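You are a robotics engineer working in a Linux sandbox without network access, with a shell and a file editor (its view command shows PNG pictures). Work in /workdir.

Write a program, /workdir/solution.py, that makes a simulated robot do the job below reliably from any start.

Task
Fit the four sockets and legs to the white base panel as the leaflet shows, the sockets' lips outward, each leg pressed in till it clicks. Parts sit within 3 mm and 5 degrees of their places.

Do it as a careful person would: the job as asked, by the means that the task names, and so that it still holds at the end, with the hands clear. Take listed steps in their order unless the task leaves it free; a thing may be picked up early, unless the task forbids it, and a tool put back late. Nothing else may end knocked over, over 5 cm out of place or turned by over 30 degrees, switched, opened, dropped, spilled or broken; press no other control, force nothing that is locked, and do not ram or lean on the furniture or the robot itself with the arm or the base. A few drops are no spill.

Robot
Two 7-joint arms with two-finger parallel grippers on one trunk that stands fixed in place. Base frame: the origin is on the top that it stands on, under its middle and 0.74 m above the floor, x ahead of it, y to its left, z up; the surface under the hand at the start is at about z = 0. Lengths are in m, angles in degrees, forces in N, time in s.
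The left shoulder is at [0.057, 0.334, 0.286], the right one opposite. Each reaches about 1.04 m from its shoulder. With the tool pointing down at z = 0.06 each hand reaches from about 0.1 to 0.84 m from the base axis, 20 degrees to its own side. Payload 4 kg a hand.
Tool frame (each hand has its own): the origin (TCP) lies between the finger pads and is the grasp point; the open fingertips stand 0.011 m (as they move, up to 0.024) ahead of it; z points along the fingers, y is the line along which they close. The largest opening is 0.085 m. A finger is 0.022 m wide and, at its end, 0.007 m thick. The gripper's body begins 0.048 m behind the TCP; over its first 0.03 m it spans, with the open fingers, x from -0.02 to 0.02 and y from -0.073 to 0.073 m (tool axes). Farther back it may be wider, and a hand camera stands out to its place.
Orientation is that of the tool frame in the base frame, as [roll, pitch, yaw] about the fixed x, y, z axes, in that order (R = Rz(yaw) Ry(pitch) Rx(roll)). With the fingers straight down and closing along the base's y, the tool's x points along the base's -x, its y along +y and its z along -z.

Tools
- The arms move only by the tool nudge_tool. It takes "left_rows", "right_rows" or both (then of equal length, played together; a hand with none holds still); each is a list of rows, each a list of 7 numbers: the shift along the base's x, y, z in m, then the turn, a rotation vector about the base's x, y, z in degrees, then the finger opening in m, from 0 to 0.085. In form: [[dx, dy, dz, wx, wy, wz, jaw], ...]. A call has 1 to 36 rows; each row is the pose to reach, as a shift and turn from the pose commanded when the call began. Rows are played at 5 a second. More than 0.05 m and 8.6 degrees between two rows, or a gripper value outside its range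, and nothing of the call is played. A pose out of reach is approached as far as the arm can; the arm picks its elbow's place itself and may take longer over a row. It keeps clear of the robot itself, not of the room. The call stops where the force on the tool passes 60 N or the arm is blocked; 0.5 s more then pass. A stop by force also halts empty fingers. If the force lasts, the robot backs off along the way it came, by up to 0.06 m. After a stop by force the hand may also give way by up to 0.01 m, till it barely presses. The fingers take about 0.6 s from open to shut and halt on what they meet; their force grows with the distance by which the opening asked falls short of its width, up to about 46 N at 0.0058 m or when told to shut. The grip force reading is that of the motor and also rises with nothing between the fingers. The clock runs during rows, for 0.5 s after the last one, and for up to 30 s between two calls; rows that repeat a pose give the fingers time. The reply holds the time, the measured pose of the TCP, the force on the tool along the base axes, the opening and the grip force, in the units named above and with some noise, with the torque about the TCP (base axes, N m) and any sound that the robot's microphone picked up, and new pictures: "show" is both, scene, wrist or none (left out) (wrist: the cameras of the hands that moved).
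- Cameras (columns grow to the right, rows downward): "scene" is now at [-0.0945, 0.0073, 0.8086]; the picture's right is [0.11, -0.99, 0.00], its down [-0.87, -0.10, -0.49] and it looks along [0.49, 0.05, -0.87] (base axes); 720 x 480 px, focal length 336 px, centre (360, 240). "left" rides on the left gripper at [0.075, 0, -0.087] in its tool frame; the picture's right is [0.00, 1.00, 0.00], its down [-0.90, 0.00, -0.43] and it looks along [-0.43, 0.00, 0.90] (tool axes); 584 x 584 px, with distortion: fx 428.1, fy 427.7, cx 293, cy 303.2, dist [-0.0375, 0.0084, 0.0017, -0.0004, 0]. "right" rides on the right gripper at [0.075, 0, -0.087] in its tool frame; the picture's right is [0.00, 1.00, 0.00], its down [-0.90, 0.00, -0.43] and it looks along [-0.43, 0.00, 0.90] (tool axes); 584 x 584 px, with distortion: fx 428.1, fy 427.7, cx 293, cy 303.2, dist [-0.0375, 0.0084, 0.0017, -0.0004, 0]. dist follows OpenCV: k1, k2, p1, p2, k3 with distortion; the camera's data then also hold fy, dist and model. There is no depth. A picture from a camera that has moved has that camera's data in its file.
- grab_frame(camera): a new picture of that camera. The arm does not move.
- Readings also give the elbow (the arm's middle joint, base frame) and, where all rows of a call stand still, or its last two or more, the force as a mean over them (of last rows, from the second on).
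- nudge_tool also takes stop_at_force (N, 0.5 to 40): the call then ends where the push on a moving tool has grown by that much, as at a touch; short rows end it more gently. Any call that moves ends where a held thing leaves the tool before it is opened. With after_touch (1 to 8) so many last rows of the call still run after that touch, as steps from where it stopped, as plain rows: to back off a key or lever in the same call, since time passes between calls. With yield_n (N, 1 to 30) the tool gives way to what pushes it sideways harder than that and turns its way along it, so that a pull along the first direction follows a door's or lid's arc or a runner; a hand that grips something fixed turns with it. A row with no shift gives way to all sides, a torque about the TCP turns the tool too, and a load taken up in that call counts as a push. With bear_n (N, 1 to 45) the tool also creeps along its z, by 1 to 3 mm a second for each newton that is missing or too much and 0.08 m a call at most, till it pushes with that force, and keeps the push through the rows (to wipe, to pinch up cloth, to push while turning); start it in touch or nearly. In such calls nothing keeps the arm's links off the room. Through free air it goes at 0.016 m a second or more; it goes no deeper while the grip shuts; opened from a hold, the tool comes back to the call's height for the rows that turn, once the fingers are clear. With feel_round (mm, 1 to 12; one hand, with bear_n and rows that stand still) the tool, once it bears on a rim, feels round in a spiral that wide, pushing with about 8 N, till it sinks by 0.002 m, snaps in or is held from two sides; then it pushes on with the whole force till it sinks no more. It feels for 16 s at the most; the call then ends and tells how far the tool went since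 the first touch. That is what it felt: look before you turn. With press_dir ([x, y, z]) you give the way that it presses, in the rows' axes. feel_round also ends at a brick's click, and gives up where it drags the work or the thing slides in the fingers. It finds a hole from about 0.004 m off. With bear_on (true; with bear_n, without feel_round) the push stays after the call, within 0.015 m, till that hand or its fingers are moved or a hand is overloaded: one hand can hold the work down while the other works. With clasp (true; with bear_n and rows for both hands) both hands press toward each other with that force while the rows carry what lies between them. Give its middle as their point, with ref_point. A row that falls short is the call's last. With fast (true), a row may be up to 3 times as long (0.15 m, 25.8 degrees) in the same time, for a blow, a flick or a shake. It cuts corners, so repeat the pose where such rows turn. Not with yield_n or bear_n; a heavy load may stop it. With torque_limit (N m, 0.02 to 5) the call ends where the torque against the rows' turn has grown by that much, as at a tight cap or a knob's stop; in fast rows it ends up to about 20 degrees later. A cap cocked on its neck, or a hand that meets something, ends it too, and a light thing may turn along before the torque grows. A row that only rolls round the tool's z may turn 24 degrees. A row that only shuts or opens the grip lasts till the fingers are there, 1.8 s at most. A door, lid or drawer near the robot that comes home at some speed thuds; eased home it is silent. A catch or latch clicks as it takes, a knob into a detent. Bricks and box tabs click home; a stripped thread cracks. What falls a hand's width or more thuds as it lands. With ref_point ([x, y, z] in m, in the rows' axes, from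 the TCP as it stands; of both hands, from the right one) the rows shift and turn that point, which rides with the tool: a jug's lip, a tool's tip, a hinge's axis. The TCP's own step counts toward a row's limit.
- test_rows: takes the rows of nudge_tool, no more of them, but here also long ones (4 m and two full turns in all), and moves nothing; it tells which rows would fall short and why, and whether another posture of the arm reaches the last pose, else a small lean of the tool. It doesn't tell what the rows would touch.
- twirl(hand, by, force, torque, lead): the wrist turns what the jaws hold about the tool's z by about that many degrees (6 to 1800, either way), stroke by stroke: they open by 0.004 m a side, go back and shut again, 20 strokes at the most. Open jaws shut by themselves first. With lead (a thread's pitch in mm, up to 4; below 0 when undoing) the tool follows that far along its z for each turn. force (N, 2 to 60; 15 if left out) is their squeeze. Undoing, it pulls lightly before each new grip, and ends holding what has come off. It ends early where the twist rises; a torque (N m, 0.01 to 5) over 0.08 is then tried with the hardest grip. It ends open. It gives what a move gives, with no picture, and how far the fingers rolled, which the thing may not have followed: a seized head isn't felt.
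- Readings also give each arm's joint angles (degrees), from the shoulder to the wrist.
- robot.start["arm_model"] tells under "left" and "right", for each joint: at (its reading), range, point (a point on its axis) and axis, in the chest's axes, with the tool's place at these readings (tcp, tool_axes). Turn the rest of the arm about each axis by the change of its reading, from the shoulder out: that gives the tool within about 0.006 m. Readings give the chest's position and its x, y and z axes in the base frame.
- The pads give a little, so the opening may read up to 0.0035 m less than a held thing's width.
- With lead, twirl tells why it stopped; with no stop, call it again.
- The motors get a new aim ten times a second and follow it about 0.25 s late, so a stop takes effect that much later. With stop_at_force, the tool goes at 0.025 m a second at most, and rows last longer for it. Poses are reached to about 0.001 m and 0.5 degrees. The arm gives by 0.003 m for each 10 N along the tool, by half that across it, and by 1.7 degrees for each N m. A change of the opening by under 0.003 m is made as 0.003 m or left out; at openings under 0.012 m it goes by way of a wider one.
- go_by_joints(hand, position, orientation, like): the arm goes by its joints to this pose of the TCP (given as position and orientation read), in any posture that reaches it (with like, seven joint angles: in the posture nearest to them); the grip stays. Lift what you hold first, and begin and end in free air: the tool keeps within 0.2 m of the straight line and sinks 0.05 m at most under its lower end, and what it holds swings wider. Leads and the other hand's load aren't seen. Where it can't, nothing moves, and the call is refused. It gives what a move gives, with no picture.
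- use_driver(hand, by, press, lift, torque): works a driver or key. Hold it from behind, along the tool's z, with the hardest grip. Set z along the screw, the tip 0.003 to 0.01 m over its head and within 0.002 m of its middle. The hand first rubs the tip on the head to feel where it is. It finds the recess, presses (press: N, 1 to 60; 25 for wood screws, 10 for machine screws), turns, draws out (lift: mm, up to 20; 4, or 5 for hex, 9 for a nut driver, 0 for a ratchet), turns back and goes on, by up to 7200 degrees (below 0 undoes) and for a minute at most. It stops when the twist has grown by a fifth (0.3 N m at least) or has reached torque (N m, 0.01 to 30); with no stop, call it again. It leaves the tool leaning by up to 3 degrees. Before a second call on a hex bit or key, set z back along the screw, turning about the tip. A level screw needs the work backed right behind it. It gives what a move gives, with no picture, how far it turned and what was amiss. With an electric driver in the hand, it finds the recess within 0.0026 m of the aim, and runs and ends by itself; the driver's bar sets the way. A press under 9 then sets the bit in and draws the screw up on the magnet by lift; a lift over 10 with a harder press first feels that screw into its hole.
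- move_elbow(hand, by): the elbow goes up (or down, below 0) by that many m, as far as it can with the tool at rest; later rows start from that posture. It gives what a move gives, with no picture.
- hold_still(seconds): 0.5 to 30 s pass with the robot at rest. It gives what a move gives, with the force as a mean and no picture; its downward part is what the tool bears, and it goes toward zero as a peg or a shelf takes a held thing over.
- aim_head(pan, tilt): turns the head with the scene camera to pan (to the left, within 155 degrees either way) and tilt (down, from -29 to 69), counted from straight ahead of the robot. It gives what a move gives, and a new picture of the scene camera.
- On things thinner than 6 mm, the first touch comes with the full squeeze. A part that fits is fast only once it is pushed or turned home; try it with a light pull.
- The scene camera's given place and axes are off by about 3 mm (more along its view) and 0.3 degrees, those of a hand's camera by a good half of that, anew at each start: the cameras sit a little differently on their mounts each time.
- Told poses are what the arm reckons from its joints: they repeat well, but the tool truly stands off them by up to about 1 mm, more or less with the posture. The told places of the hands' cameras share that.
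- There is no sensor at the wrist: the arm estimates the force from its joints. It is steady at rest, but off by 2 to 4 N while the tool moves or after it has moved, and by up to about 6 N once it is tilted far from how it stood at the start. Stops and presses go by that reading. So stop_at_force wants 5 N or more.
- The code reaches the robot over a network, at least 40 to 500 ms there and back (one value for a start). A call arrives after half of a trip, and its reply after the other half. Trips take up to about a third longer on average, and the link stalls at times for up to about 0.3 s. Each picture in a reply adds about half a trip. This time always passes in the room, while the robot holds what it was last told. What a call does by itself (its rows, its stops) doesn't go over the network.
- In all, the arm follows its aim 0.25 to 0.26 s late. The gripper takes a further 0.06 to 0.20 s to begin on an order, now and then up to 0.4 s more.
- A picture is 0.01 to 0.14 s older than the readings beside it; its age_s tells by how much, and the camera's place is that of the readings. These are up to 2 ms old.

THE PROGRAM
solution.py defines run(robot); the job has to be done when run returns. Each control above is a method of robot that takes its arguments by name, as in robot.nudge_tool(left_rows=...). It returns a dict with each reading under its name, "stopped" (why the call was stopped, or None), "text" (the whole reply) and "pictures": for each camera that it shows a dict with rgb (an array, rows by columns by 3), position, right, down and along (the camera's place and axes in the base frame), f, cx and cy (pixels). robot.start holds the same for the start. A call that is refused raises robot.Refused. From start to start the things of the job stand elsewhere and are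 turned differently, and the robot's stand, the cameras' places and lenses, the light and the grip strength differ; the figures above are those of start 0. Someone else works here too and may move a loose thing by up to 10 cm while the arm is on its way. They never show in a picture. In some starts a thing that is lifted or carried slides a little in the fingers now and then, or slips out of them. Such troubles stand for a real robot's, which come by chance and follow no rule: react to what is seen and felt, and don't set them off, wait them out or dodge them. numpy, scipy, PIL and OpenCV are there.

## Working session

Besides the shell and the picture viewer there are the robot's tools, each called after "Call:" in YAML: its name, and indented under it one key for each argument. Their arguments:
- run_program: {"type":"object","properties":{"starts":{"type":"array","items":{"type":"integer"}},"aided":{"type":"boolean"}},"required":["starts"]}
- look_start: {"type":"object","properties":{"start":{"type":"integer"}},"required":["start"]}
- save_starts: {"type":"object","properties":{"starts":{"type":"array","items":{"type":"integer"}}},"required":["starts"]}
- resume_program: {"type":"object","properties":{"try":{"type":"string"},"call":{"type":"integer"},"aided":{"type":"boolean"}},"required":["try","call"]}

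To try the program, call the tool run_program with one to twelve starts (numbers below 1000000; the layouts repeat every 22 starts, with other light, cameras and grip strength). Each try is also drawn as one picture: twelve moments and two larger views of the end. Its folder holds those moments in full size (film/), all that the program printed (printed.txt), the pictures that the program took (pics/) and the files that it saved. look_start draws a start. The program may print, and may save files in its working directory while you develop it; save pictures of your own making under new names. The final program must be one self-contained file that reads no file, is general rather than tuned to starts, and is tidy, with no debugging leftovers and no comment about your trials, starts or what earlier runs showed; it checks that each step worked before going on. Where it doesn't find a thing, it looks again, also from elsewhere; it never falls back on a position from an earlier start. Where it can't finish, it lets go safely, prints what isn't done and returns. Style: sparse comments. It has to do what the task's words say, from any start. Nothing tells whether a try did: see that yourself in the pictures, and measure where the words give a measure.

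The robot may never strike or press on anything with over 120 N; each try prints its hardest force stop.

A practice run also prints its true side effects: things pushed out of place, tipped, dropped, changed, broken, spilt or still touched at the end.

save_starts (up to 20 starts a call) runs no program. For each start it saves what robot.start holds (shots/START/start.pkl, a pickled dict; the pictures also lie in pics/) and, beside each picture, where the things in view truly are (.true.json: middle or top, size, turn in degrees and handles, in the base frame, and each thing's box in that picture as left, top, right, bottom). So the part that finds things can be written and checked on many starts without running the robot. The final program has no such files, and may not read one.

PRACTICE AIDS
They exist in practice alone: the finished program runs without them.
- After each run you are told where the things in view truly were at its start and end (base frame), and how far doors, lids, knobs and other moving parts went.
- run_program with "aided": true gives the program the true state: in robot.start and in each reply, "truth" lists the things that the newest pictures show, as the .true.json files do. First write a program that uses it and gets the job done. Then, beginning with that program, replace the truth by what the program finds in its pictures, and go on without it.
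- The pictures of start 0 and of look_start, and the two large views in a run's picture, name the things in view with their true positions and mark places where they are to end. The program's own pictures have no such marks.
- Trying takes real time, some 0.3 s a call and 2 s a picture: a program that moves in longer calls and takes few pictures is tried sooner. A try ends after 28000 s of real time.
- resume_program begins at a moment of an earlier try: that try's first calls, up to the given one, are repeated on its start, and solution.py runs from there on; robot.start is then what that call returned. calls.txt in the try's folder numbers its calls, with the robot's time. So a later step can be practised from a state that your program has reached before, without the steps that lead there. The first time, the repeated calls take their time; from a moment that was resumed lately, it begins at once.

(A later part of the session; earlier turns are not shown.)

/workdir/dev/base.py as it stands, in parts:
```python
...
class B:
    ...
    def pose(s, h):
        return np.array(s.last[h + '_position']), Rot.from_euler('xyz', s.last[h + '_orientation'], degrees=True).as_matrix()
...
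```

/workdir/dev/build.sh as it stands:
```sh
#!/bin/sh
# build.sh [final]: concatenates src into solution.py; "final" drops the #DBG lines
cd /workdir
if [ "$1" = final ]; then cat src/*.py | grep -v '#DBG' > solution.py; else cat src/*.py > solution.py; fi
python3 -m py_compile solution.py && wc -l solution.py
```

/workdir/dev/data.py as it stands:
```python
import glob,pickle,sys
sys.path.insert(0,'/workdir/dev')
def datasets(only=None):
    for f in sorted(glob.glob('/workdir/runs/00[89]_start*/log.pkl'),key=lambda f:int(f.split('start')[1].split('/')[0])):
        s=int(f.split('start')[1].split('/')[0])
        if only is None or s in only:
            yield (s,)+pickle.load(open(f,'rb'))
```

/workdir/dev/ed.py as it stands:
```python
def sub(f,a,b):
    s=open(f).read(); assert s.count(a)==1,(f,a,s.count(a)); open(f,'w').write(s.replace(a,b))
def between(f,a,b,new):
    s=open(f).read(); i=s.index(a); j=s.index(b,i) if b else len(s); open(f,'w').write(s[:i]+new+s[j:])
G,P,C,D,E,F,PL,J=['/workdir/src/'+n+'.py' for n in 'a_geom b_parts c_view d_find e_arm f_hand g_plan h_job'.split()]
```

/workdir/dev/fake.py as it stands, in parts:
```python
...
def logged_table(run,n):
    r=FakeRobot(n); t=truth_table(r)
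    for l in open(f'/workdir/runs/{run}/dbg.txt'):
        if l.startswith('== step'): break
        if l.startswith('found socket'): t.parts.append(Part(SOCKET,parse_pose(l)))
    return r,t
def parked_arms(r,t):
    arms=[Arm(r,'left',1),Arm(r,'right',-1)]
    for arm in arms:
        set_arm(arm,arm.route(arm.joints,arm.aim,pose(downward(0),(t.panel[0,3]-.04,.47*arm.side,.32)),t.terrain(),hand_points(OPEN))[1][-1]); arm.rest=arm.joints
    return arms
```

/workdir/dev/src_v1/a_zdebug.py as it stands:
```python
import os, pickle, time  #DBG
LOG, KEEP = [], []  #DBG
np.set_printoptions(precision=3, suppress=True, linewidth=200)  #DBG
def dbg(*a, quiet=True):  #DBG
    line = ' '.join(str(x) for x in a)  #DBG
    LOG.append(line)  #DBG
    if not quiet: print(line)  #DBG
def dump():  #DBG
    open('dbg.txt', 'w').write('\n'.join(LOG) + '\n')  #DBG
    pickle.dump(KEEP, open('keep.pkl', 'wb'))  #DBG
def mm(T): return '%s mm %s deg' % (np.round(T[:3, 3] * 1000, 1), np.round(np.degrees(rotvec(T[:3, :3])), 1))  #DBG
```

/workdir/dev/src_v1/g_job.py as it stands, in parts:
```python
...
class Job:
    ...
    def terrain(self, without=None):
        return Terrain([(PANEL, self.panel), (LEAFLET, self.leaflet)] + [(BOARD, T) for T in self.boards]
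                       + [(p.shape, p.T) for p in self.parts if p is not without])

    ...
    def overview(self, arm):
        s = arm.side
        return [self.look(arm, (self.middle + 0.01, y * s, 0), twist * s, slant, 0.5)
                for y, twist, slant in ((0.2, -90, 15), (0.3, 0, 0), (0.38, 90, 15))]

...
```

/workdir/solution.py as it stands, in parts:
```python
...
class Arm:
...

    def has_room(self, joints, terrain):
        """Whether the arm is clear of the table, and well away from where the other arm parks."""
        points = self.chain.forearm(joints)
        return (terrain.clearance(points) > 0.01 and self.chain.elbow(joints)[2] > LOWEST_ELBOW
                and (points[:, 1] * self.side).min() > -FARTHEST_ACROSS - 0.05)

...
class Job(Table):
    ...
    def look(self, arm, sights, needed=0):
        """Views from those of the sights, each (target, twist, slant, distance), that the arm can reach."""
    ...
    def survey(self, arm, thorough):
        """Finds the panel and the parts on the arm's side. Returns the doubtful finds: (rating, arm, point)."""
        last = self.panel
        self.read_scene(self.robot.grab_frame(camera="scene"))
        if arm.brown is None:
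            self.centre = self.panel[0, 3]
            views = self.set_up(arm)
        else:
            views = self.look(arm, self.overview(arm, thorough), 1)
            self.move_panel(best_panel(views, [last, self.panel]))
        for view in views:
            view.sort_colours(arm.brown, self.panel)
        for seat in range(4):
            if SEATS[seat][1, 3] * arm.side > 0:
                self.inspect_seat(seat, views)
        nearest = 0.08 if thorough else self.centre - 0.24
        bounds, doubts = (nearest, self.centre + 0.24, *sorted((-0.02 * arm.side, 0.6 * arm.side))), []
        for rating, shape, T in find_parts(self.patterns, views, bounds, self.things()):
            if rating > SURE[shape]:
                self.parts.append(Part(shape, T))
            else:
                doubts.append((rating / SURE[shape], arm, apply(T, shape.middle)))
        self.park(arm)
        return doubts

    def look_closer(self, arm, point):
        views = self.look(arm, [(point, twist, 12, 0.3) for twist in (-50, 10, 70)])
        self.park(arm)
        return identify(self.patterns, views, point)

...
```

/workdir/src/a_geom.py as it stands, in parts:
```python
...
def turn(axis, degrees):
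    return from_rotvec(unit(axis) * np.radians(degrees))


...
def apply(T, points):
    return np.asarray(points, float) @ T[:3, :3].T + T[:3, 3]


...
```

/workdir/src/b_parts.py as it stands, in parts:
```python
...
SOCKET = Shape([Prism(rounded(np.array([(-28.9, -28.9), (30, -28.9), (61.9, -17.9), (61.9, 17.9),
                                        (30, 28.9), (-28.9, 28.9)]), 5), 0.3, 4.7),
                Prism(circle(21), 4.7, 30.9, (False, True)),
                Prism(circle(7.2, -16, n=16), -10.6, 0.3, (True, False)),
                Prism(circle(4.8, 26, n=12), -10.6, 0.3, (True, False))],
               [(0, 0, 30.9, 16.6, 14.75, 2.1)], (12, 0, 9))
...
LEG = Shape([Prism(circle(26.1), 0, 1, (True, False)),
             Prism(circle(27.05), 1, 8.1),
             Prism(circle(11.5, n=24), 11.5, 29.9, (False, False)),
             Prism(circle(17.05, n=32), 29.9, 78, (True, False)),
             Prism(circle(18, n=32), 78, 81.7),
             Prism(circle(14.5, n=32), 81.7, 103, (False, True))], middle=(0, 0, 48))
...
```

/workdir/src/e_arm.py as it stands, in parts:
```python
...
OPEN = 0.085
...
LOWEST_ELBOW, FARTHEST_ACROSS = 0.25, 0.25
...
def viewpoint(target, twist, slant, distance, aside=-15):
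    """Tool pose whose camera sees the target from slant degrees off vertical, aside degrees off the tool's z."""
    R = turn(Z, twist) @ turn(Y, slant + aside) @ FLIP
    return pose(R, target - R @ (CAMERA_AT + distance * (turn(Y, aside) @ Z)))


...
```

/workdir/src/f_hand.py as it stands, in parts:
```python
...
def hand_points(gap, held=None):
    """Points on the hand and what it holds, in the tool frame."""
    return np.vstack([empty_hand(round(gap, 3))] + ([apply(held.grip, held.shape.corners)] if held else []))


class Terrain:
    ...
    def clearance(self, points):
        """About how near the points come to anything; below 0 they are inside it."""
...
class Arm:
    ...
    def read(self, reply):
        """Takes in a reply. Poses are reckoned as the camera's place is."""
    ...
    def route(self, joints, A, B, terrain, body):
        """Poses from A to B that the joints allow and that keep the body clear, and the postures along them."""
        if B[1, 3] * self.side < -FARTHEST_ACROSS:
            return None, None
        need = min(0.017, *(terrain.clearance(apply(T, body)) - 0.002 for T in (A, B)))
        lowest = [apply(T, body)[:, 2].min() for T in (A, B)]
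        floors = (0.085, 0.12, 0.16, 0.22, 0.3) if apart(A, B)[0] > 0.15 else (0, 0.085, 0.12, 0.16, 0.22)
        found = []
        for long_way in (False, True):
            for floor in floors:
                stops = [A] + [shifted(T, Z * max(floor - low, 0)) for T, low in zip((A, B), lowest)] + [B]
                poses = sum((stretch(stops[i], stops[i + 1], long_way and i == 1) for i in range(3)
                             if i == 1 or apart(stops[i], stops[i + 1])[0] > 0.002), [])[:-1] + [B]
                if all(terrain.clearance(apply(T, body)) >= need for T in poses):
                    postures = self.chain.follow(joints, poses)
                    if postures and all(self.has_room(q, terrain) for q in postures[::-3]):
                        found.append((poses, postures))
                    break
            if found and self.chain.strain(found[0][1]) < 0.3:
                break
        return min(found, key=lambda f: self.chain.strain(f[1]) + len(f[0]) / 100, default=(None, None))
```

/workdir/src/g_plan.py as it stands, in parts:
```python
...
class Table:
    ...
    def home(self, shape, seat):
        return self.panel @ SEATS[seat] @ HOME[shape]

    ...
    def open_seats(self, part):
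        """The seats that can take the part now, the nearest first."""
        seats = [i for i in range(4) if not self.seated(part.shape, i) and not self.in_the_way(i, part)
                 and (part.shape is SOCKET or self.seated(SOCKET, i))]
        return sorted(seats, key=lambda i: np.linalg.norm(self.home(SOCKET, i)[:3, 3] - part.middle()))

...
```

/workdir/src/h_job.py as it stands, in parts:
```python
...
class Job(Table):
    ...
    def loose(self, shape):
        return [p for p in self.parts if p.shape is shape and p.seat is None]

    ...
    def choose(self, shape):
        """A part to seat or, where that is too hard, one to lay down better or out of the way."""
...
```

```bash
cd /workdir; cat src/e_arm.py; cat dev/t_closer.py | head -30; cat dev/t_whole.py | head -50
```

```text
# ---------------------------------------------------------------- arms

OPEN = 0.085
CAMERA_AT = np.array([0.075, 0, -0.087])
LOWEST_ELBOW, FARTHEST_ACROSS = 0.25, 0.25


def tip(gap):
    """How far the fingertips stand ahead of the TCP."""
    return np.sqrt(0.05715 ** 2 - (gap / 2 - 0.005) ** 2) - 0.0327


def fingers(gap):
    """Boxes around the pads and the links behind them, in the tool frame."""
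    half, end = gap / 2, tip(gap)
    return [np.array([(x, side * y, z) for x in (-wide, wide) for y, z in section])
            for side in (-1, 1)
            for wide, section in ((0.011, [(half, end), (half + 0.007, end), (half, end - 0.038),
                                           (half + 0.017, end - 0.034)]),
                                  (0.019, [(half + 0.004, end - 0.036), (half + 0.029, end - 0.044),
                                           (0.012, -0.07), (max(half + 0.03, 0.055), -0.07)]))]


def downward(twist):
    """Fingers straight down, with the camera's side toward the heading twist."""
    return turn(Z, twist) @ FLIP


def viewpoint(target, twist, slant, distance, aside=-15):
    """Tool pose whose camera sees the target from slant degrees off vertical, aside degrees off the tool's z."""
    R = turn(Z, twist) @ turn(Y, slant + aside) @ FLIP
    return pose(R, target - R @ (CAMERA_AT + distance * (turn(Y, aside) @ Z)))


def stretch(A, B, long_way=False):
    """Poses from A to B, one for each row, that lean and twist evenly and start and stop gently."""
    leans = [swing(-Z, T[:3, 2]) for T in (A, B)]
    t0, t1 = (heading(S.T @ T[:3, 0]) for S, T in zip(leans, (A, B)))
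    twist = (t1 - t0 + 180) % 360 - 180
    if long_way:
        twist -= 360 * np.sign(twist)
    s0, s1 = (rotvec(S) for S in leans)
    shift = B[:3, 3] - A[:3, 3]
    size = max(np.linalg.norm(shift) / 0.04, (abs(twist) + np.degrees(np.linalg.norm(s1 - s0))) / 8)
    n = int(np.ceil(size + 1.3))
    speed = np.minimum(np.minimum(np.arange(n), np.arange(n)[::-1]) + 0.35, 1)
    return [pose(from_rotvec(s0 + (s1 - s0) * k) @ downward(t0 + twist * k), A[:3, 3] + shift * k)
            for k in np.cumsum(speed) / speed.sum()]


def crowding(clearance, wanted):
    return max(1 - clearance / wanted, 0) * 3


class Chain:
    """An arm's kinematics; it predicts the postures that nudge_tool takes."""

    def __init__(self, start, name):
        model, axes = start["arm_model"][name], np.array(start["chest axes"], float)
        self.zero = np.radians(model["at"])
        self.low, self.high = np.radians(model["range"]).T
        self.points = np.array(model["point"]) @ axes + start["chest position"]
        self.axes = unit(np.array(model["axis"]) @ axes)
        self.tool = pose(Rotation.from_matrix((np.array(model["tool_axes"]) @ axes).T).as_matrix(),
                         model["tcp"] @ axes + start["chest position"])
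        self.cross = np.array([np.cross(np.eye(3), a) for a in self.axes])

    def forward(self, q):
        d = (q - self.zero)[:, None, None]
        turns = np.eye(3) + np.sin(d) * self.cross + (1 - np.cos(d)) * (self.cross @ self.cross)
        R, t, points, axes = np.eye(3), np.zeros(3), np.empty((7, 3)), np.empty((7, 3))
        for i in range(7):
            points[i], axes[i] = R @ self.points[i] + t, R @ self.axes[i]
            R = R @ turns[i]
            t = points[i] - R @ self.points[i]
        return pose(R, t) @ self.tool, points, axes

    def elbow(self, q):
        return self.forward(q)[1][3]

    def forearm(self, q):
        """Points under the forearm, from the elbow to the wrist."""
        points = self.forward(q)[1]
        line = np.linspace(points[3], points[5], 8)
        return (line[:, None] + np.r_[np.c_[circle(0.05, n=6), np.full(6, -0.03)], [-0.055 * Z]]).reshape(-1, 3)

    def slack(self, q):
        return np.degrees(np.minimum(q - self.low, self.high - q).min())

    def strain(self, postures):
        """A cost that grows as the joints near their limits, or the elbow sinks, toward the end of a path."""
        late = postures[len(postures) // 2:]
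        return (crowding(min(self.slack(q) for q in late), 20)
                + crowding(min(self.elbow(q)[2] for q in late[::-3]) - LOWEST_ELBOW, 0.08))

    def awkward(self, T):
        """A cost for tool poses far across the table, or with the wrist very near or far from the shoulder."""
        if -T[1, 3] * np.sign(self.points[1, 1]) > FARTHEST_ACROSS - 0.01:
            return np.inf
        wrist = T[:3, 3] - T[:3, 2] * np.linalg.norm(self.tool[:3, 3] - self.points[5])
        distance = np.linalg.norm(wrist - self.points[1])
        return max(0.3 - distance, distance - 0.7, 0) * 50 if 0.26 < distance < 0.733 else np.inf

    def follow(self, q, poses):
        """The joint angles along the poses, or None where a joint runs out of travel."""
        postures, least = [], min(4.0, self.slack(q) - 2)
        for goal in poses:
            for _ in range(8):
                T, points, axes = self.forward(q)
                error = np.r_[goal[:3, 3] - T[:3, 3], cv2.Rodrigues(goal[:3, :3] @ T[:3, :3].T)[0][:, 0]]
                J = np.r_[np.cross(axes, T[:3, 3] - points).T, axes.T]
                step = J.T @ np.linalg.solve(J @ J.T + 1e-4 * np.eye(6), error)
                q = q + step * min(1, 0.3 / max(np.abs(step).max(), 1e-9))
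                if np.abs(error).max() < 0.004:
                    break
            else:
                return None
            if self.slack(q) < least:
                return None
            postures.append(q)
        return postures
exec(open('/workdir/dev/lib.py').read()); exec(open('/workdir/dev/fake.py').read())
def parts(shape,T,views):
    inside, around = np.zeros(2), np.zeros(2)
    for view in views:
        body = view.cover(hulls(shape, T))
        for total, mask in ((inside, body), (around, cv2.dilate(body, np.ones((13, 13), np.uint8)) - body)):
            where = (mask > 0) & (view.clear > 0)
            total += view.grey[where].sum(), where.sum() + 1
    return inside[0]/inside[1], around[0]/around[1]
for f in sorted(glob.glob('/workdir/runs/*/dbg.txt')):
    run=f.split('/')[3]; L=open(f).read().split('\n'); K=None; ids=[]; seen=[]
    for l in L:
        if l.startswith('  view #'): ids.append(int(l.split('#')[1]))
        if l.startswith('closer') and run>='018':
            n=int(l.split(']')[1].split()[0]); name='leg' if ' leg ' in l else 'socket'; T=parse_pose(l.split(name)[1])
            if n==0 or any(np.linalg.norm(T[:3,3]-s)<.015 for s in seen): continue
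            seen.append(T[:3,3]); K=K or kept(run); V=[keptview(K[i]) for i in ids[-n:]]; sh=LEG if name=='leg' else SOCKET
            Pl=[copy.copy(v) for v in V]
            for v in Pl: v.grey=np.maximum(v.grey,.4)
            print(run,ids[-n:],name,apply(T,sh.middle),'rate %.2f supp %.2f plain %.2f in %.2f out %.2f'%(rate(sh,T,V),support(sh,T,V),support(sh,T,Pl),*parts(sh,T,V)))
exec(open('/workdir/dev/lib.py').read()); exec(open('/workdir/dev/fake.py').read())
import os
runs={}
for f in sorted(glob.glob('/workdir/runs/*/dbg.txt')):
    run=f.split('/')[3]; n=int(run.split('start')[1])
    if "015"<=run<"024" and os.path.exists(f'/workdir/shots/{n}/start.pkl'): runs[n]=run
for k,(n,run) in enumerate(sorted(runs.items())):
    if k%2!=int(sys.argv[1]): continue
    r,t=logged_table(run,n); j=Job.__new__(Job); j.__dict__.update(t.__dict__); j.arms=parked_arms(r,j)
    out=[]; t0=time.time()
    for shape in (SOCKET,LEG):
        for _ in range(len(j.loose(shape))):
            LOG.clear(); ch=j.choose(shape)
            if not ch: out.append('NONE'); break
            arm,p,seat,grip,w=ch; cost,_,_=j.plan_grasp(arm,p,seat)
            out.append('%s%s%s %.1f q2=%d'%(arm.name[0],p.name[0].upper(),seat,cost,j.notes[3][0][1]))
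            if seat is None: seat=j.open_seats(p)[0]
            p.seat=seat; p.T=j.home(shape,seat)
    print(n,'%.2f'%j.panel[0,3],' | '.join(out),'%.0fs'%(time.time()-t0),flush=True)
```

```bash
cd /workdir; python3 - <<'EOF'
import glob,re,numpy as np
num=lambda s:[float(x) for x in re.findall(r'-?\d+\.?\d*',s)]
ok,bad=[],[]
for f in sorted(glob.glob('runs/*/dbg.txt')):
    for l in open(f):
        m=re.match(r'  ([lr]) t[\d.]+ n\d+ \[([^\]]*)\] off \[([^\]]*)\]',l)
        if not m: continue
        p=np.array(num(m[2])); o=np.array(num(m[3]))
        if len(p)!=3 or len(o)!=6: continue
        s=1 if m[1]=='l' else -1
        d=np.hypot(p[0]-.057,p[1]*s-.334)
        if 'out of reach' in l or 'itself' in l:
            w=p-o[:3]/1e3; bad.append((round(d,3),round(np.hypot(w[0]-.057,w[1]*s-.334),3),f[5:18],p.tolist()))
        else: ok.append((round(d,3),f[5:18],p.tolist()))
print(*sorted(ok)[:8],sep='\n'); print(); print(*sorted(set((a,b,c) for a,b,c,_ in bad))[:30],sep='\n')
EOF
```

```text
(np.float64(0.108), '027_start1029', [0.164, -0.346, 0.258])
(np.float64(0.111), '027_start1029', [0.167, -0.346, 0.257])
(np.float64(0.115), '030_start1030', [0.161, 0.384, 0.268])
(np.float64(0.116), '030_start1030', [0.161, 0.385, 0.269])
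(np.float64(0.118), '030_start1030', [0.16, 0.391, 0.269])
(np.float64(0.118), '030_start1030', [0.161, 0.39, 0.269])
(np.float64(0.119), '030_start1030', [0.161, 0.391, 0.27])
(np.float64(0.12), '030_start1030', [0.163, 0.39, 0.269])

(np.float64(0.107), np.float64(0.044), '027_start1029')
(np.float64(0.11), np.float64(0.047), '027_start1029')
(np.float64(0.114), np.float64(0.03), '030_start1030')
(np.float64(0.115), np.float64(0.031), '030_start1030')
(np.float64(0.117), np.float64(0.036), '030_start1030')
(np.float64(0.119), np.float64(0.038), '030_start1030')
(np.float64(0.12), np.float64(0.036), '030_start1030')
(np.float64(0.12), np.float64(0.037), '030_start1030')
(np.float64(0.129), np.float64(0.037), '030_start1030')
(np.float64(0.132), np.float64(0.037), '030_start1030')
(np.float64(0.638), np.float64(0.636), '015_start7/db')
(np.float64(0.64), np.float64(0.654), '015_start7/db')
(np.float64(0.721), np.float64(0.708), '015_start5/db')
(np.float64(0.721), np.float64(0.77), '015_start5/db')
(np.float64(0.724), np.float64(0.711), '015_start5/db')
(np.float64(0.724), np.float64(0.77), '015_start5/db')
(np.float64(0.731), np.float64(0.769), '015_start5/db')
(np.float64(0.733), np.float64(0.719), '015_start5/db')
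(np.float64(0.736), np.float64(0.723), '015_start5/db')
(np.float64(0.736), np.float64(0.77), '015_start5/db')
(np.float64(0.739), np.float64(0.726), '015_start5/db')
(np.float64(0.739), np.float64(0.77), '015_start5/db')
(np.float64(0.751), np.float64(0.739), '015_start5/db')
(np.float64(0.752), np.float64(0.739), '015_start5/db')
(np.float64(0.752), np.float64(0.77), '015_start5/db')
(np.float64(0.753), np.float64(0.74), '015_start5/db')
(np.float64(0.753), np.float64(0.77), '015_start5/db')
(np.float64(0.754), np.float64(0.404), '015_start5/db')
(np.float64(0.754), np.float64(0.405), '015_start5/db')
(np.float64(0.754), np.float64(0.741), '015_start5/db')
```

```bash
cd /workdir; cat > /tmp/e.py <<'EOF'
exec(open('/workdir/dev/ed.py').read())
sub(F,'''        if B[1, 3] * self.side < -FARTHEST_ACROSS:
            return None, None
''','''        from_base = np.linalg.norm((apply(B, body) - self.chain.points[0])[:, :2], axis=1).min()
        if from_base < NEAREST_TO_BASE or B[1, 3] * self.side < -FARTHEST_ACROSS:
            return None, None
''')
sub(E,'LOWEST_ELBOW, FARTHEST_ACROSS = 0.25, 0.25','LOWEST_ELBOW, FARTHEST_ACROSS, NEAREST_TO_BASE = 0.25, 0.25, 0.08')
EOF
python3 /tmp/e.py; cat > /tmp/t2.py <<'EOF'
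exec(open('/workdir/dev/lib.py').read()); exec(open('/workdir/dev/fake.py').read())
r,t=logged_table('023_start544',544); j=Job.__new__(Job); j.__dict__.update(t.__dict__); j.arms=parked_arms(r,j)
body=hand_points(OPEN)
for arm in j.arms:
    print(arm.name,'base',arm.chain.points[0])
    def dist(s): return np.linalg.norm((apply(viewpoint(np.array(s[0]),s[1]*arm.side,s[2],s[3]),body)-arm.chain.points[0])[:,:2],axis=1).min()
    for j.centre in (.43,.47):
        out=[]
        for j.surveys in range(5): out.append([dist(s) for s in j.overview(arm,True)])
        print(' overview',j.centre,np.min(out,0))
    for p in ((.08,.348),(.104,.34),(.17,.343),(.22,.3),(.25,.4)):
        print(' closer',p,np.array([dist(((p[0],p[1]*arm.side,.03),tw,12,.3)) for tw in (-50,10,70)]))
EOF
python3 /tmp/t2.py
```

```text
left base [0.06  0.33  0.158]
 overview 0.43 [0.333 0.193 0.307 0.27  0.235 0.274 0.365]
 overview 0.47 [0.37  0.233 0.346 0.309 0.274 0.308 0.402]
 closer (0.08, 0.348) [0.003 0.003 0.003]
 closer (0.104, 0.34) [0.002 0.002 0.004]
 closer (0.17, 0.343) [0.035 0.036 0.031]
 closer (0.22, 0.3) [0.093 0.083 0.088]
 closer (0.25, 0.4) [0.123 0.124 0.128]
right base [ 0.06  -0.33   0.158]
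 overview 0.43 [0.334 0.194 0.307 0.27  0.236 0.274 0.365]
 overview 0.47 [0.37  0.234 0.346 0.31  0.274 0.308 0.403]
 closer (0.08, 0.348) [0.002 0.003 0.003]
 closer (0.104, 0.34) [0.002 0.006 0.003]
 closer (0.17, 0.343) [0.035 0.035 0.032]
 closer (0.22, 0.3) [0.093 0.083 0.088]
 closer (0.25, 0.4) [0.123 0.124 0.128]
```

```bash
cd /workdir; grep -n "0.343\|0\.17 " runs/027_*/dbg.txt | grep -E "seed|closer|found" | cut -c1-170 | head -8; cat > /tmp/t3.py <<'EOF'
exec(open('/workdir/dev/lib.py').read()); exec(open('/workdir/dev/fake.py').read())
r,t=logged_table('023_start544',544); j=Job.__new__(Job); j.__dict__.update(t.__dict__); j.arms=parked_arms(r,j)
for p in j.loose(SOCKET):
    p.seat=j.open_seats(p)[0]; p.T=j.home(SOCKET,p.seat)
leg=j.loose(LEG)[0]; j.parts=[p for p in j.parts if p.shape is SOCKET or p is leg]
body=hand_points(OPEN); arm=j.arms[0]
for pos in ((.17,.343),(.14,.27),(.2,.4)):
    out=[]
    for h in range(0,360,60):
        R=turn(Z,h)@turn(Y,97); leg.T=pose(R,np.array([*pos,.022])-R@LEG.middle)
        if np.linalg.norm((apply(leg.T,LEG.corners)-[.06,.33,0])[:,:2],axis=1).min()<.05: out.append('x'); continue
        ch=j.choose(LEG); out.append('NONE' if not ch else '%s/%s/%.3f'%(ch[0].name[0],ch[2],ch[4]))
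    print(pos,out)
    for slant in (12,35):
        ok=[]
        for tw in (-50,10,70):
            goal=viewpoint(np.array([*pos,.03]),tw,slant,.3); poses,_=arm.route(arm.joints,arm.aim,goal,j.terrain(),body)
            ok.append(bool(poses) and j.terrain().clearance(apply(goal,body))>.02)
        print('  slant',slant,ok)
EOF
python3 /tmp/t3.py
```

```text
runs/027_start1029/dbg.txt:1044:seed [ 0.715 -0.584] blob 0.42 rating 0.17 socket
runs/027_start1029/dbg.txt:1049:seed [ 0.671 -0.56 ] blob 0.27 rating 0.17 socket
runs/027_start1029/dbg.txt:1159:seed [0.436 0.168] blob 0.35 rating 0.17 socket
runs/027_start1029/dbg.txt:1204:seed [ 0.723 -0.584] blob 0.35 rating 0.17 socket
runs/027_start1029/dbg.txt:1461:seed [0.08 0.3 ] blob 0.45 rating 0.17 socket
runs/027_start1030/dbg.txt:816:seed [ 0.704 -0.6  ] blob 0.48 rating 0.17 socket
runs/027_start1031/dbg.txt:24:seed [ 0.706 -0.596] blob 0.46 rating 0.17 socket
runs/027_start1031/dbg.txt:521:seed [ 0.706 -0.596] blob 0.47 rating 0.17 socket
(0.17, 0.343) ['l/None/0.028', 'l/None/0.011', 'l/None/0.011', 'l/0/0.053', 'l/None/0.011', 'l/None/0.033']
  slant 12 [False, False, False]
  slant 35 [True, np.True_, np.True_]
(0.14, 0.27) ['x', 'r/2/0.053', 'x', 'l/None/0.053', 'l/0/0.033', 'x']
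  slant 12 [False, False, False]
  slant 35 [np.False_, np.True_, False]
(0.2, 0.4) ['l/None/0.033', 'l/None/0.011', 'l/None/0.011', 'l/0/0.053', 'l/None/0.011', 'l/None/0.028']
  slant 12 [False, False, np.True_]
  slant 35 [np.True_, np.True_, np.True_]
```

```bash
cd /workdir; cat > /tmp/e.py <<'EOF'
exec(open('/workdir/dev/ed.py').read())
sub(F,'''        from_base = np.linalg.norm((apply(B, body) - self.chain.points[0])[:, :2], axis=1).min()
        if from_base < NEAREST_TO_BASE or B''','''        if self.from_base(apply(B, body)) < NEAREST_TO_BASE or B''')
sub(F,'''    def has_room(self, joints, terrain):
''','''    def from_base(self, points):
        """How near the points come to the upright axis of the arm's first joint."""
        return np.linalg.norm((points - self.chain.points[0])[..., :2], axis=-1).min()

    def has_room(self, joints, terrain):
''')
sub(J,'''        views = self.look(arm, [(point, twist, 12, 0.3) for twist in (-50, 10, 70)])
''','''        slant = 12 if arm.from_base(point) > 0.2 else 35
        views = self.look(arm, [(point, twist, slant, 0.3) for twist in (-50, 10, 70)])
''')
sub(J,'''            else:
                doubts.append(''','''            elif arm.from_base(T[:3, 3]) > NEAREST_TO_BASE:
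                doubts.append(''')
EOF
python3 /tmp/e.py; dev/build.sh; python3 /tmp/t3.py | head -3; sed -i 's/^DROP, TUMBLE, ODD, GIVEUP = .*/DROP, TUMBLE, ODD, GIVEUP = 0.7, 0.0, 0.0, 0  #DBG/' solution.py; grep -n "^DROP" solution.py src/a_zdebug.py
```

```text
1734 solution.py
(0.17, 0.343) ['l/None/0.028', 'l/None/0.011', 'l/None/0.011', 'l/0/0.053', 'l/None/0.011', 'l/None/0.033']
  slant 12 [False, False, False]
  slant 35 [True, np.True_, np.True_]
solution.py:204:DROP, TUMBLE, ODD, GIVEUP = 0.7, 0.0, 0.0, 0  #DBG
src/a_zdebug.py:18:DROP, TUMBLE, ODD, GIVEUP = 0.0, 0.0, 0.0, 0  #DBG
```

Call:
run_program:
  starts: [1030]

```text
start 1030: the program ran to its end; ended at 954 s after 309 calls; force stops 0; side effects: none; picture: runs/031_start1030/film.png
truly, at the start (base frame, m): cabinet base panel middle [0.465, 0.0, 0.009], turned 90.0 degrees; leg socket middle [0.331, -0.428, 0.021], turned -72.0 degrees; leg socket middle [0.333, -0.278, 0.021], turned 92.0 degrees; leg socket middle [0.356, 0.241, 0.021], turned 175.0 degrees; leg socket middle [0.304, 0.369, 0.021], turned -115.0 degrees; plinth leg middle [0.568, -0.403, 0.041], turned 89.0 degrees; plinth leg middle [0.57, -0.313, 0.041], turned 89.0 degrees; plinth leg middle [0.55, 0.295, 0.041], turned 90.0 degrees; plinth leg middle [0.55, 0.385, 0.041], turned 90.0 degrees; leg parts board middle [0.48, 0.34, 0.02], turned 90.0 degrees; leg parts board middle [0.499, -0.357, 0.02], turned 89.0 degrees; leg leaflet middle [0.177, -0.012, 0.133], turned 93.0 degrees
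truly, at the end (base frame, m): cabinet base panel middle [0.465, 0.0, 0.009], turned 90.0 degrees; leg socket middle [0.38, -0.166, 0.028], turned -90.0 degrees; leg socket middle [0.55, -0.167, 0.028], turned -90.0 degrees; leg socket middle [0.38, 0.166, 0.028], turned 90.0 degrees; leg socket middle [0.55, 0.166, 0.028], turned 90.0 degrees; plinth leg middle [0.38, -0.15, 0.079], turned -156.0 degrees; plinth leg middle [0.55, -0.15, 0.079], turned -72.0 degrees; plinth leg middle [0.55, 0.15, 0.079], turned 169.0 degrees; plinth leg middle [0.38, 0.15, 0.079], turned -62.0 degrees; leg parts board middle [0.499, -0.357, 0.02], turned 89.0 degrees; leg parts board middle [0.48, 0.34, 0.02], turned 90.0 degrees
Trouble: the socket left the fingers
Trouble: the leg left the fingers
Trouble: the leg left the fingers
Trouble: the leg left the fingers
Trouble: the leg left the fingers
Trouble: can't get above the far right leg
Trouble: the right arm stopped: out of reach
Trouble: the right arm stopped: stopped in row 1 (right hand): the arm was blocked (upper arm on something outside); the commanded pose is now the measured one
Trouble: the right arm stopped: stopped in row 2 (right hand): the arm was blocked; the commanded pose is now the measured one
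Trouble: the right arm stopped: stopped in row 1 (right hand): the arm was blocked (upper arm on something outside); the commanded pose is now the measured one
Trouble: the right arm stopped: out of reach
Trouble: the right arm stopped: out of reach
Trouble: the right arm stopped: out of reach
Done: four sockets and four legs are in.
```

```bash
cd /workdir; n=$(grep -n "can't get above" runs/031_start1030/dbg.txt | head -1 | cut -d: -f1); sed -n "$((n-24)),$((n+36))p" runs/031_start1030/dbg.txt | grep -v "view #" | sed -E 's/off \[[^]]*\]//; s/  +/ /g' | awk '{ if (length($0)>230) print substr($0,1,170) " ... " substr($0,length($0)-45); else print }'
```

```text
 r t682.7 n4 [ 0.637 -0.126 0.083] F [-1. -1.3 -0.2] gap 0.0481 q [11, 64, -17, 44, 7, 85, -35]
lying leg moved [ 0. 0.1 0. 0.3 0.1 -0. ] rating 0.36
 r t685.5 n9 [ 0.628 -0.123 0.044] F [-0.4 -0.5 -0.7] gap 0.0481 {'stop_at_force': 10} q [11, 65, -16, 49, 7, 79, -35]
 r t687.4 n4 [ 0.628 -0.123 0.044] F [ 0. -0.7 -0.7] gap 0.034 q [11, 65, -16, 49, 7, 79, -36]
 r t689.0 n4 [ 0.629 -0.123 0.105] F [-1.5 -0.5 -1.9] gap 0.034 q [10, 62, -18, 45, 8, 86, -37]
held leg slid [-0.7 -0.2 0.8] turned 0.5 ratings [0.39 0.28 0.24 0.22 0.21 0.13]
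 r t692.5 n11 [ 0.502 -0.194 0.125] F [ 0.1 0.2 -1.7] gap 0.034 q [0, 40, -30, 91, 23, 62, 4]
held leg slid [ 0. 0.1 -0.2] turned 0.1 ratings [0.37 0.29 0.29 0.25 0.25 0.24]
panel moved [ 0.4 0. -0.1] mm [-0. -0. -0.3] deg support 0.15 seat 0.55
 r t697.2 n16 [ 0.541 -0.159 0.125] F [ 0.6 -0.9 -2.5] gap 0.034 q [-38, 79, -37, 137, 48, -68, 46]
held leg slid [ 0.2 0. -0.1] turned 0.0 ratings [0.38 0.3 0.23 0.22 0.2 0.2 ]
 r t699.0 n3 [ 0.541 -0.158 0.118] F [ 0.7 -1.2 -2.5] gap 0.034 q [-38, 80, -36, 136, 49, -68, 47]
 r t704.5 n22 [ 0.542 -0.159 0.091] F [ 0.6 -0.7 -1.6] gap 0.034 {'stop_at_force': 10} stopped in row 22 (right hand): the force on the tool changed by as much as was asked; the q [-38, 84, -34, 134, 52, -69, 48]
held leg slid [-0. 0. 0.] turned 0.1 ratings [0.33 0.22 0.22 0.21 0.19 0.19]
leg 3 height 1.4
 r t706.7 n4 [ 0.542 -0.159 0.092] F [ 0.5 -0.7 -2.1] gap 0.0477 q [-38, 84, -34, 134, 52, -69, 48]
 r t708.5 n5 [ 0.49 -0.205 0.099] F [ 1.5 1.1 -2.2] gap 0.0853 q [-47, 84, -28, 140, 62, -69, 50]
lying leg moved [-0.4 -0.4 1.9 0. -0.3 -0.8] rating 0.36
!! t708 can't get above the far right leg
 r t710.5 n4 [ 0.49 -0.205 0.099] F [ 1.6 0.8 -2.3] gap 0.0853 q [-47, 84, -28, 140, 62, -69, 50]
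 r t712.2 n4 [ 0.453 -0.239 0.105] F [ 1.8 -0.2 -1.7] gap 0.0853 q [-56, 83, -22, 144, 72, -67, 49]
 r t713.7 n4 [ 0.454 -0.239 0.119] F [ 2.2 -0.4 -2.2] gap 0.0853 ['right hand out of reach, approached as far as the arm can: row 2 (row 2: joint 4 at its end (1 is at th ...  degrees)'] q [-65, 86, -34, 145, 66, -54, 54]
!! t714 the right arm stopped: out of reach
 r t717.0 n6 [ 0.453 -0.24 0.119] F [ 1.3 -0.3 -2.4] gap 0.0853 stopped in row 1 (right hand): the arm was blocked (upper arm on something outside); the c ['the right upp ...  far: 1'] q [-84, 106, -59, 144, 24, -25, 100]
!! t717 the right arm stopped: stopped in row 1 (right hand): the arm was blocked (upper arm on something outside); the commanded pose is now the measured one
 r t718.6 n4 [ 0.453 -0.24 0.119] F [ 1.5 -0.5 -2.4] gap 0.0853 ['the right upper arm leant on something, up to 20 N', 'hardest press of base, trunk or arm so far: 85 N', 'stops so far: 1'] q [-84, 106, -59, 144, 24, -24, 100]
 r t720.0 n4 [ 0.443 -0.252 0.117] F [ 2.2 -0.9 -1. ] gap 0.0853 stopped in row 2 (right hand): the arm was blocked; the commanded pose is now the measured ['the right up ...  far: 2'] q [-88, 106, -59, 145, 20, -21, 105]
!! t720 the right arm stopped: stopped in row 2 (right hand): the arm was blocked; the commanded pose is now the measured one
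 r t721.3 n6 [ 0.443 -0.255 0.117] F [ 1.4 0.3 -2.3] gap 0.0853 stopped in row 1 (right hand): the arm was blocked (upper arm on something outside); the c ['right hand ou ...  far: 3'] q [-88, 106, -61, 145, 13, -20, 112]
!! t721 the right arm stopped: stopped in row 1 (right hand): the arm was blocked (upper arm on something outside); the commanded pose is now the measured one
 r t723.0 n4 [ 0.443 -0.255 0.117] F [ 1.5 0. -2.2] gap 0.0853 ['the right upper arm leant on something, up to 20 N', 'hardest press of base, trunk or arm so far: 85 N', 'stops so far: 3'] q [-88, 106, -61, 145, 13, -20, 112]
 r t724.9 n4 [ 0.408 -0.29 0.123] F [ 1.7 -0.1 -2.5] gap 0.0853 ['the right upper arm leant on something, up to 5 N', 'hardest press of base, trunk or arm so far: 85 N', 'stops so far: 3'] q [-101, 103, -60, 145, -1, -7, 126]
 r t726.0 n4 [ 0.408 -0.29 0.123] F [ 1.7 -0.2 -2.5] gap 0.0853 ['right hand out of reach, approached as far as the arm can: row 1 (row 1: joint 4 at its end (1 is at the ...  far: 3'] q [-101, 103, -60, 145, -1, -7, 126]
!! t726 the right arm stopped: out of reach
 r t727.1 n6 [ 0.409 -0.29 0.129] F [ 1.7 0.2 -3.7] gap 0.0853 ['right hand out of reach, approached as far as the arm can: row 1 (row 1: joint 4 at its end (1 is at the  ...  far: 3'] q [-100, 103, -62, 145, -2, -8, 125]
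!! t727 the right arm stopped: out of reach
 r t728.7 n4 [ 0.409 -0.29 0.129] F [ 1.5 0.1 -3.5] gap 0.0853 ['hardest press of base, trunk or arm so far: 85 N', 'stops so far: 3'] q [-101, 103, -62, 145, -2, -8, 125]
 r t730.4 n4 [ 0.372 -0.324 0.137] F [ 2.5 0.2 -1.7] gap 0.0853 ['hardest press of base, trunk or arm so far: 85 N', 'stops so far: 3'] q [-111, 96, -60, 144, -1, 6, 124]
 r t732.0 n4 [ 0.373 -0.324 0.158] F [ 0.6 -1. -2. ] gap 0.0853 ['right hand out of reach, approached as far as the arm can: row 2 (row 2: joint 4 at its end (1 is at the ... so far: 3'] q [-112, 96, -65, 145, 18, 6, 100]
!! t732 the right arm stopped: out of reach
 r t737.3 n19 [ 0.424 -0.47 0.32 ] F [-0.6 -0.8 -0.3] gap 0.0853 ['hardest press of base, trunk or arm so far: 85 N', 'stops so far: 3'] q [-69, 24, -70, 90, 23, 82, -2]
 r t740.8 joints [ 0.424 -0.47 0.32 ] None q [-33. 12. -14. 91. 3. 77. 18.] wanted [-32. 12. -14. 91. 3. 77. 18.]
 r t744.7 n12 [ 0.488 -0.146 0.396] F [-0.8 -0.3 -0.4] gap 0.0853 ['hardest press of base, trunk or arm so far: 85 N', 'stops so far: 3'] q [3, 25, -35, 63, 14, 96, 40]
 r t749.0 n16 [ 0.426 -0.287 0.397] F [ 0.4 -0.2 -1. ] gap 0.0853 ['hardest press of base, trunk or arm so far: 85 N', 'stops so far: 3'] q [-7, -2, -19, 94, 6, 75, -27]
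 r t753.2 n16 [ 0.459 -0.433 0.396] F [-0.7 0. -1.2] gap 0.0853 ['hardest press of base, trunk or arm so far: 85 N', 'stops so far: 3'] q [-19, 14, -5, 74, 1, 92, -91]
panel [465.9 -1. 18. ] mm [ 0. 0. -0.1] deg support 0.25
seat 2 leg off 2.6 mm 1.1 deg rating 0.07
seat 2 socket known off 1.6 mm 0.5 deg rating 0.45
seat 3 leg known off 1.0 mm 0.6 deg rating 0.34
seat 3 socket known off 1.0 mm 2.7 deg rating 0.47
seed [ 0.568 -0.408] blob 0.57 rating 0.35 leg
seed [ 0.68 -0.6 ] blob 0.22 rating 0.00 socket
```

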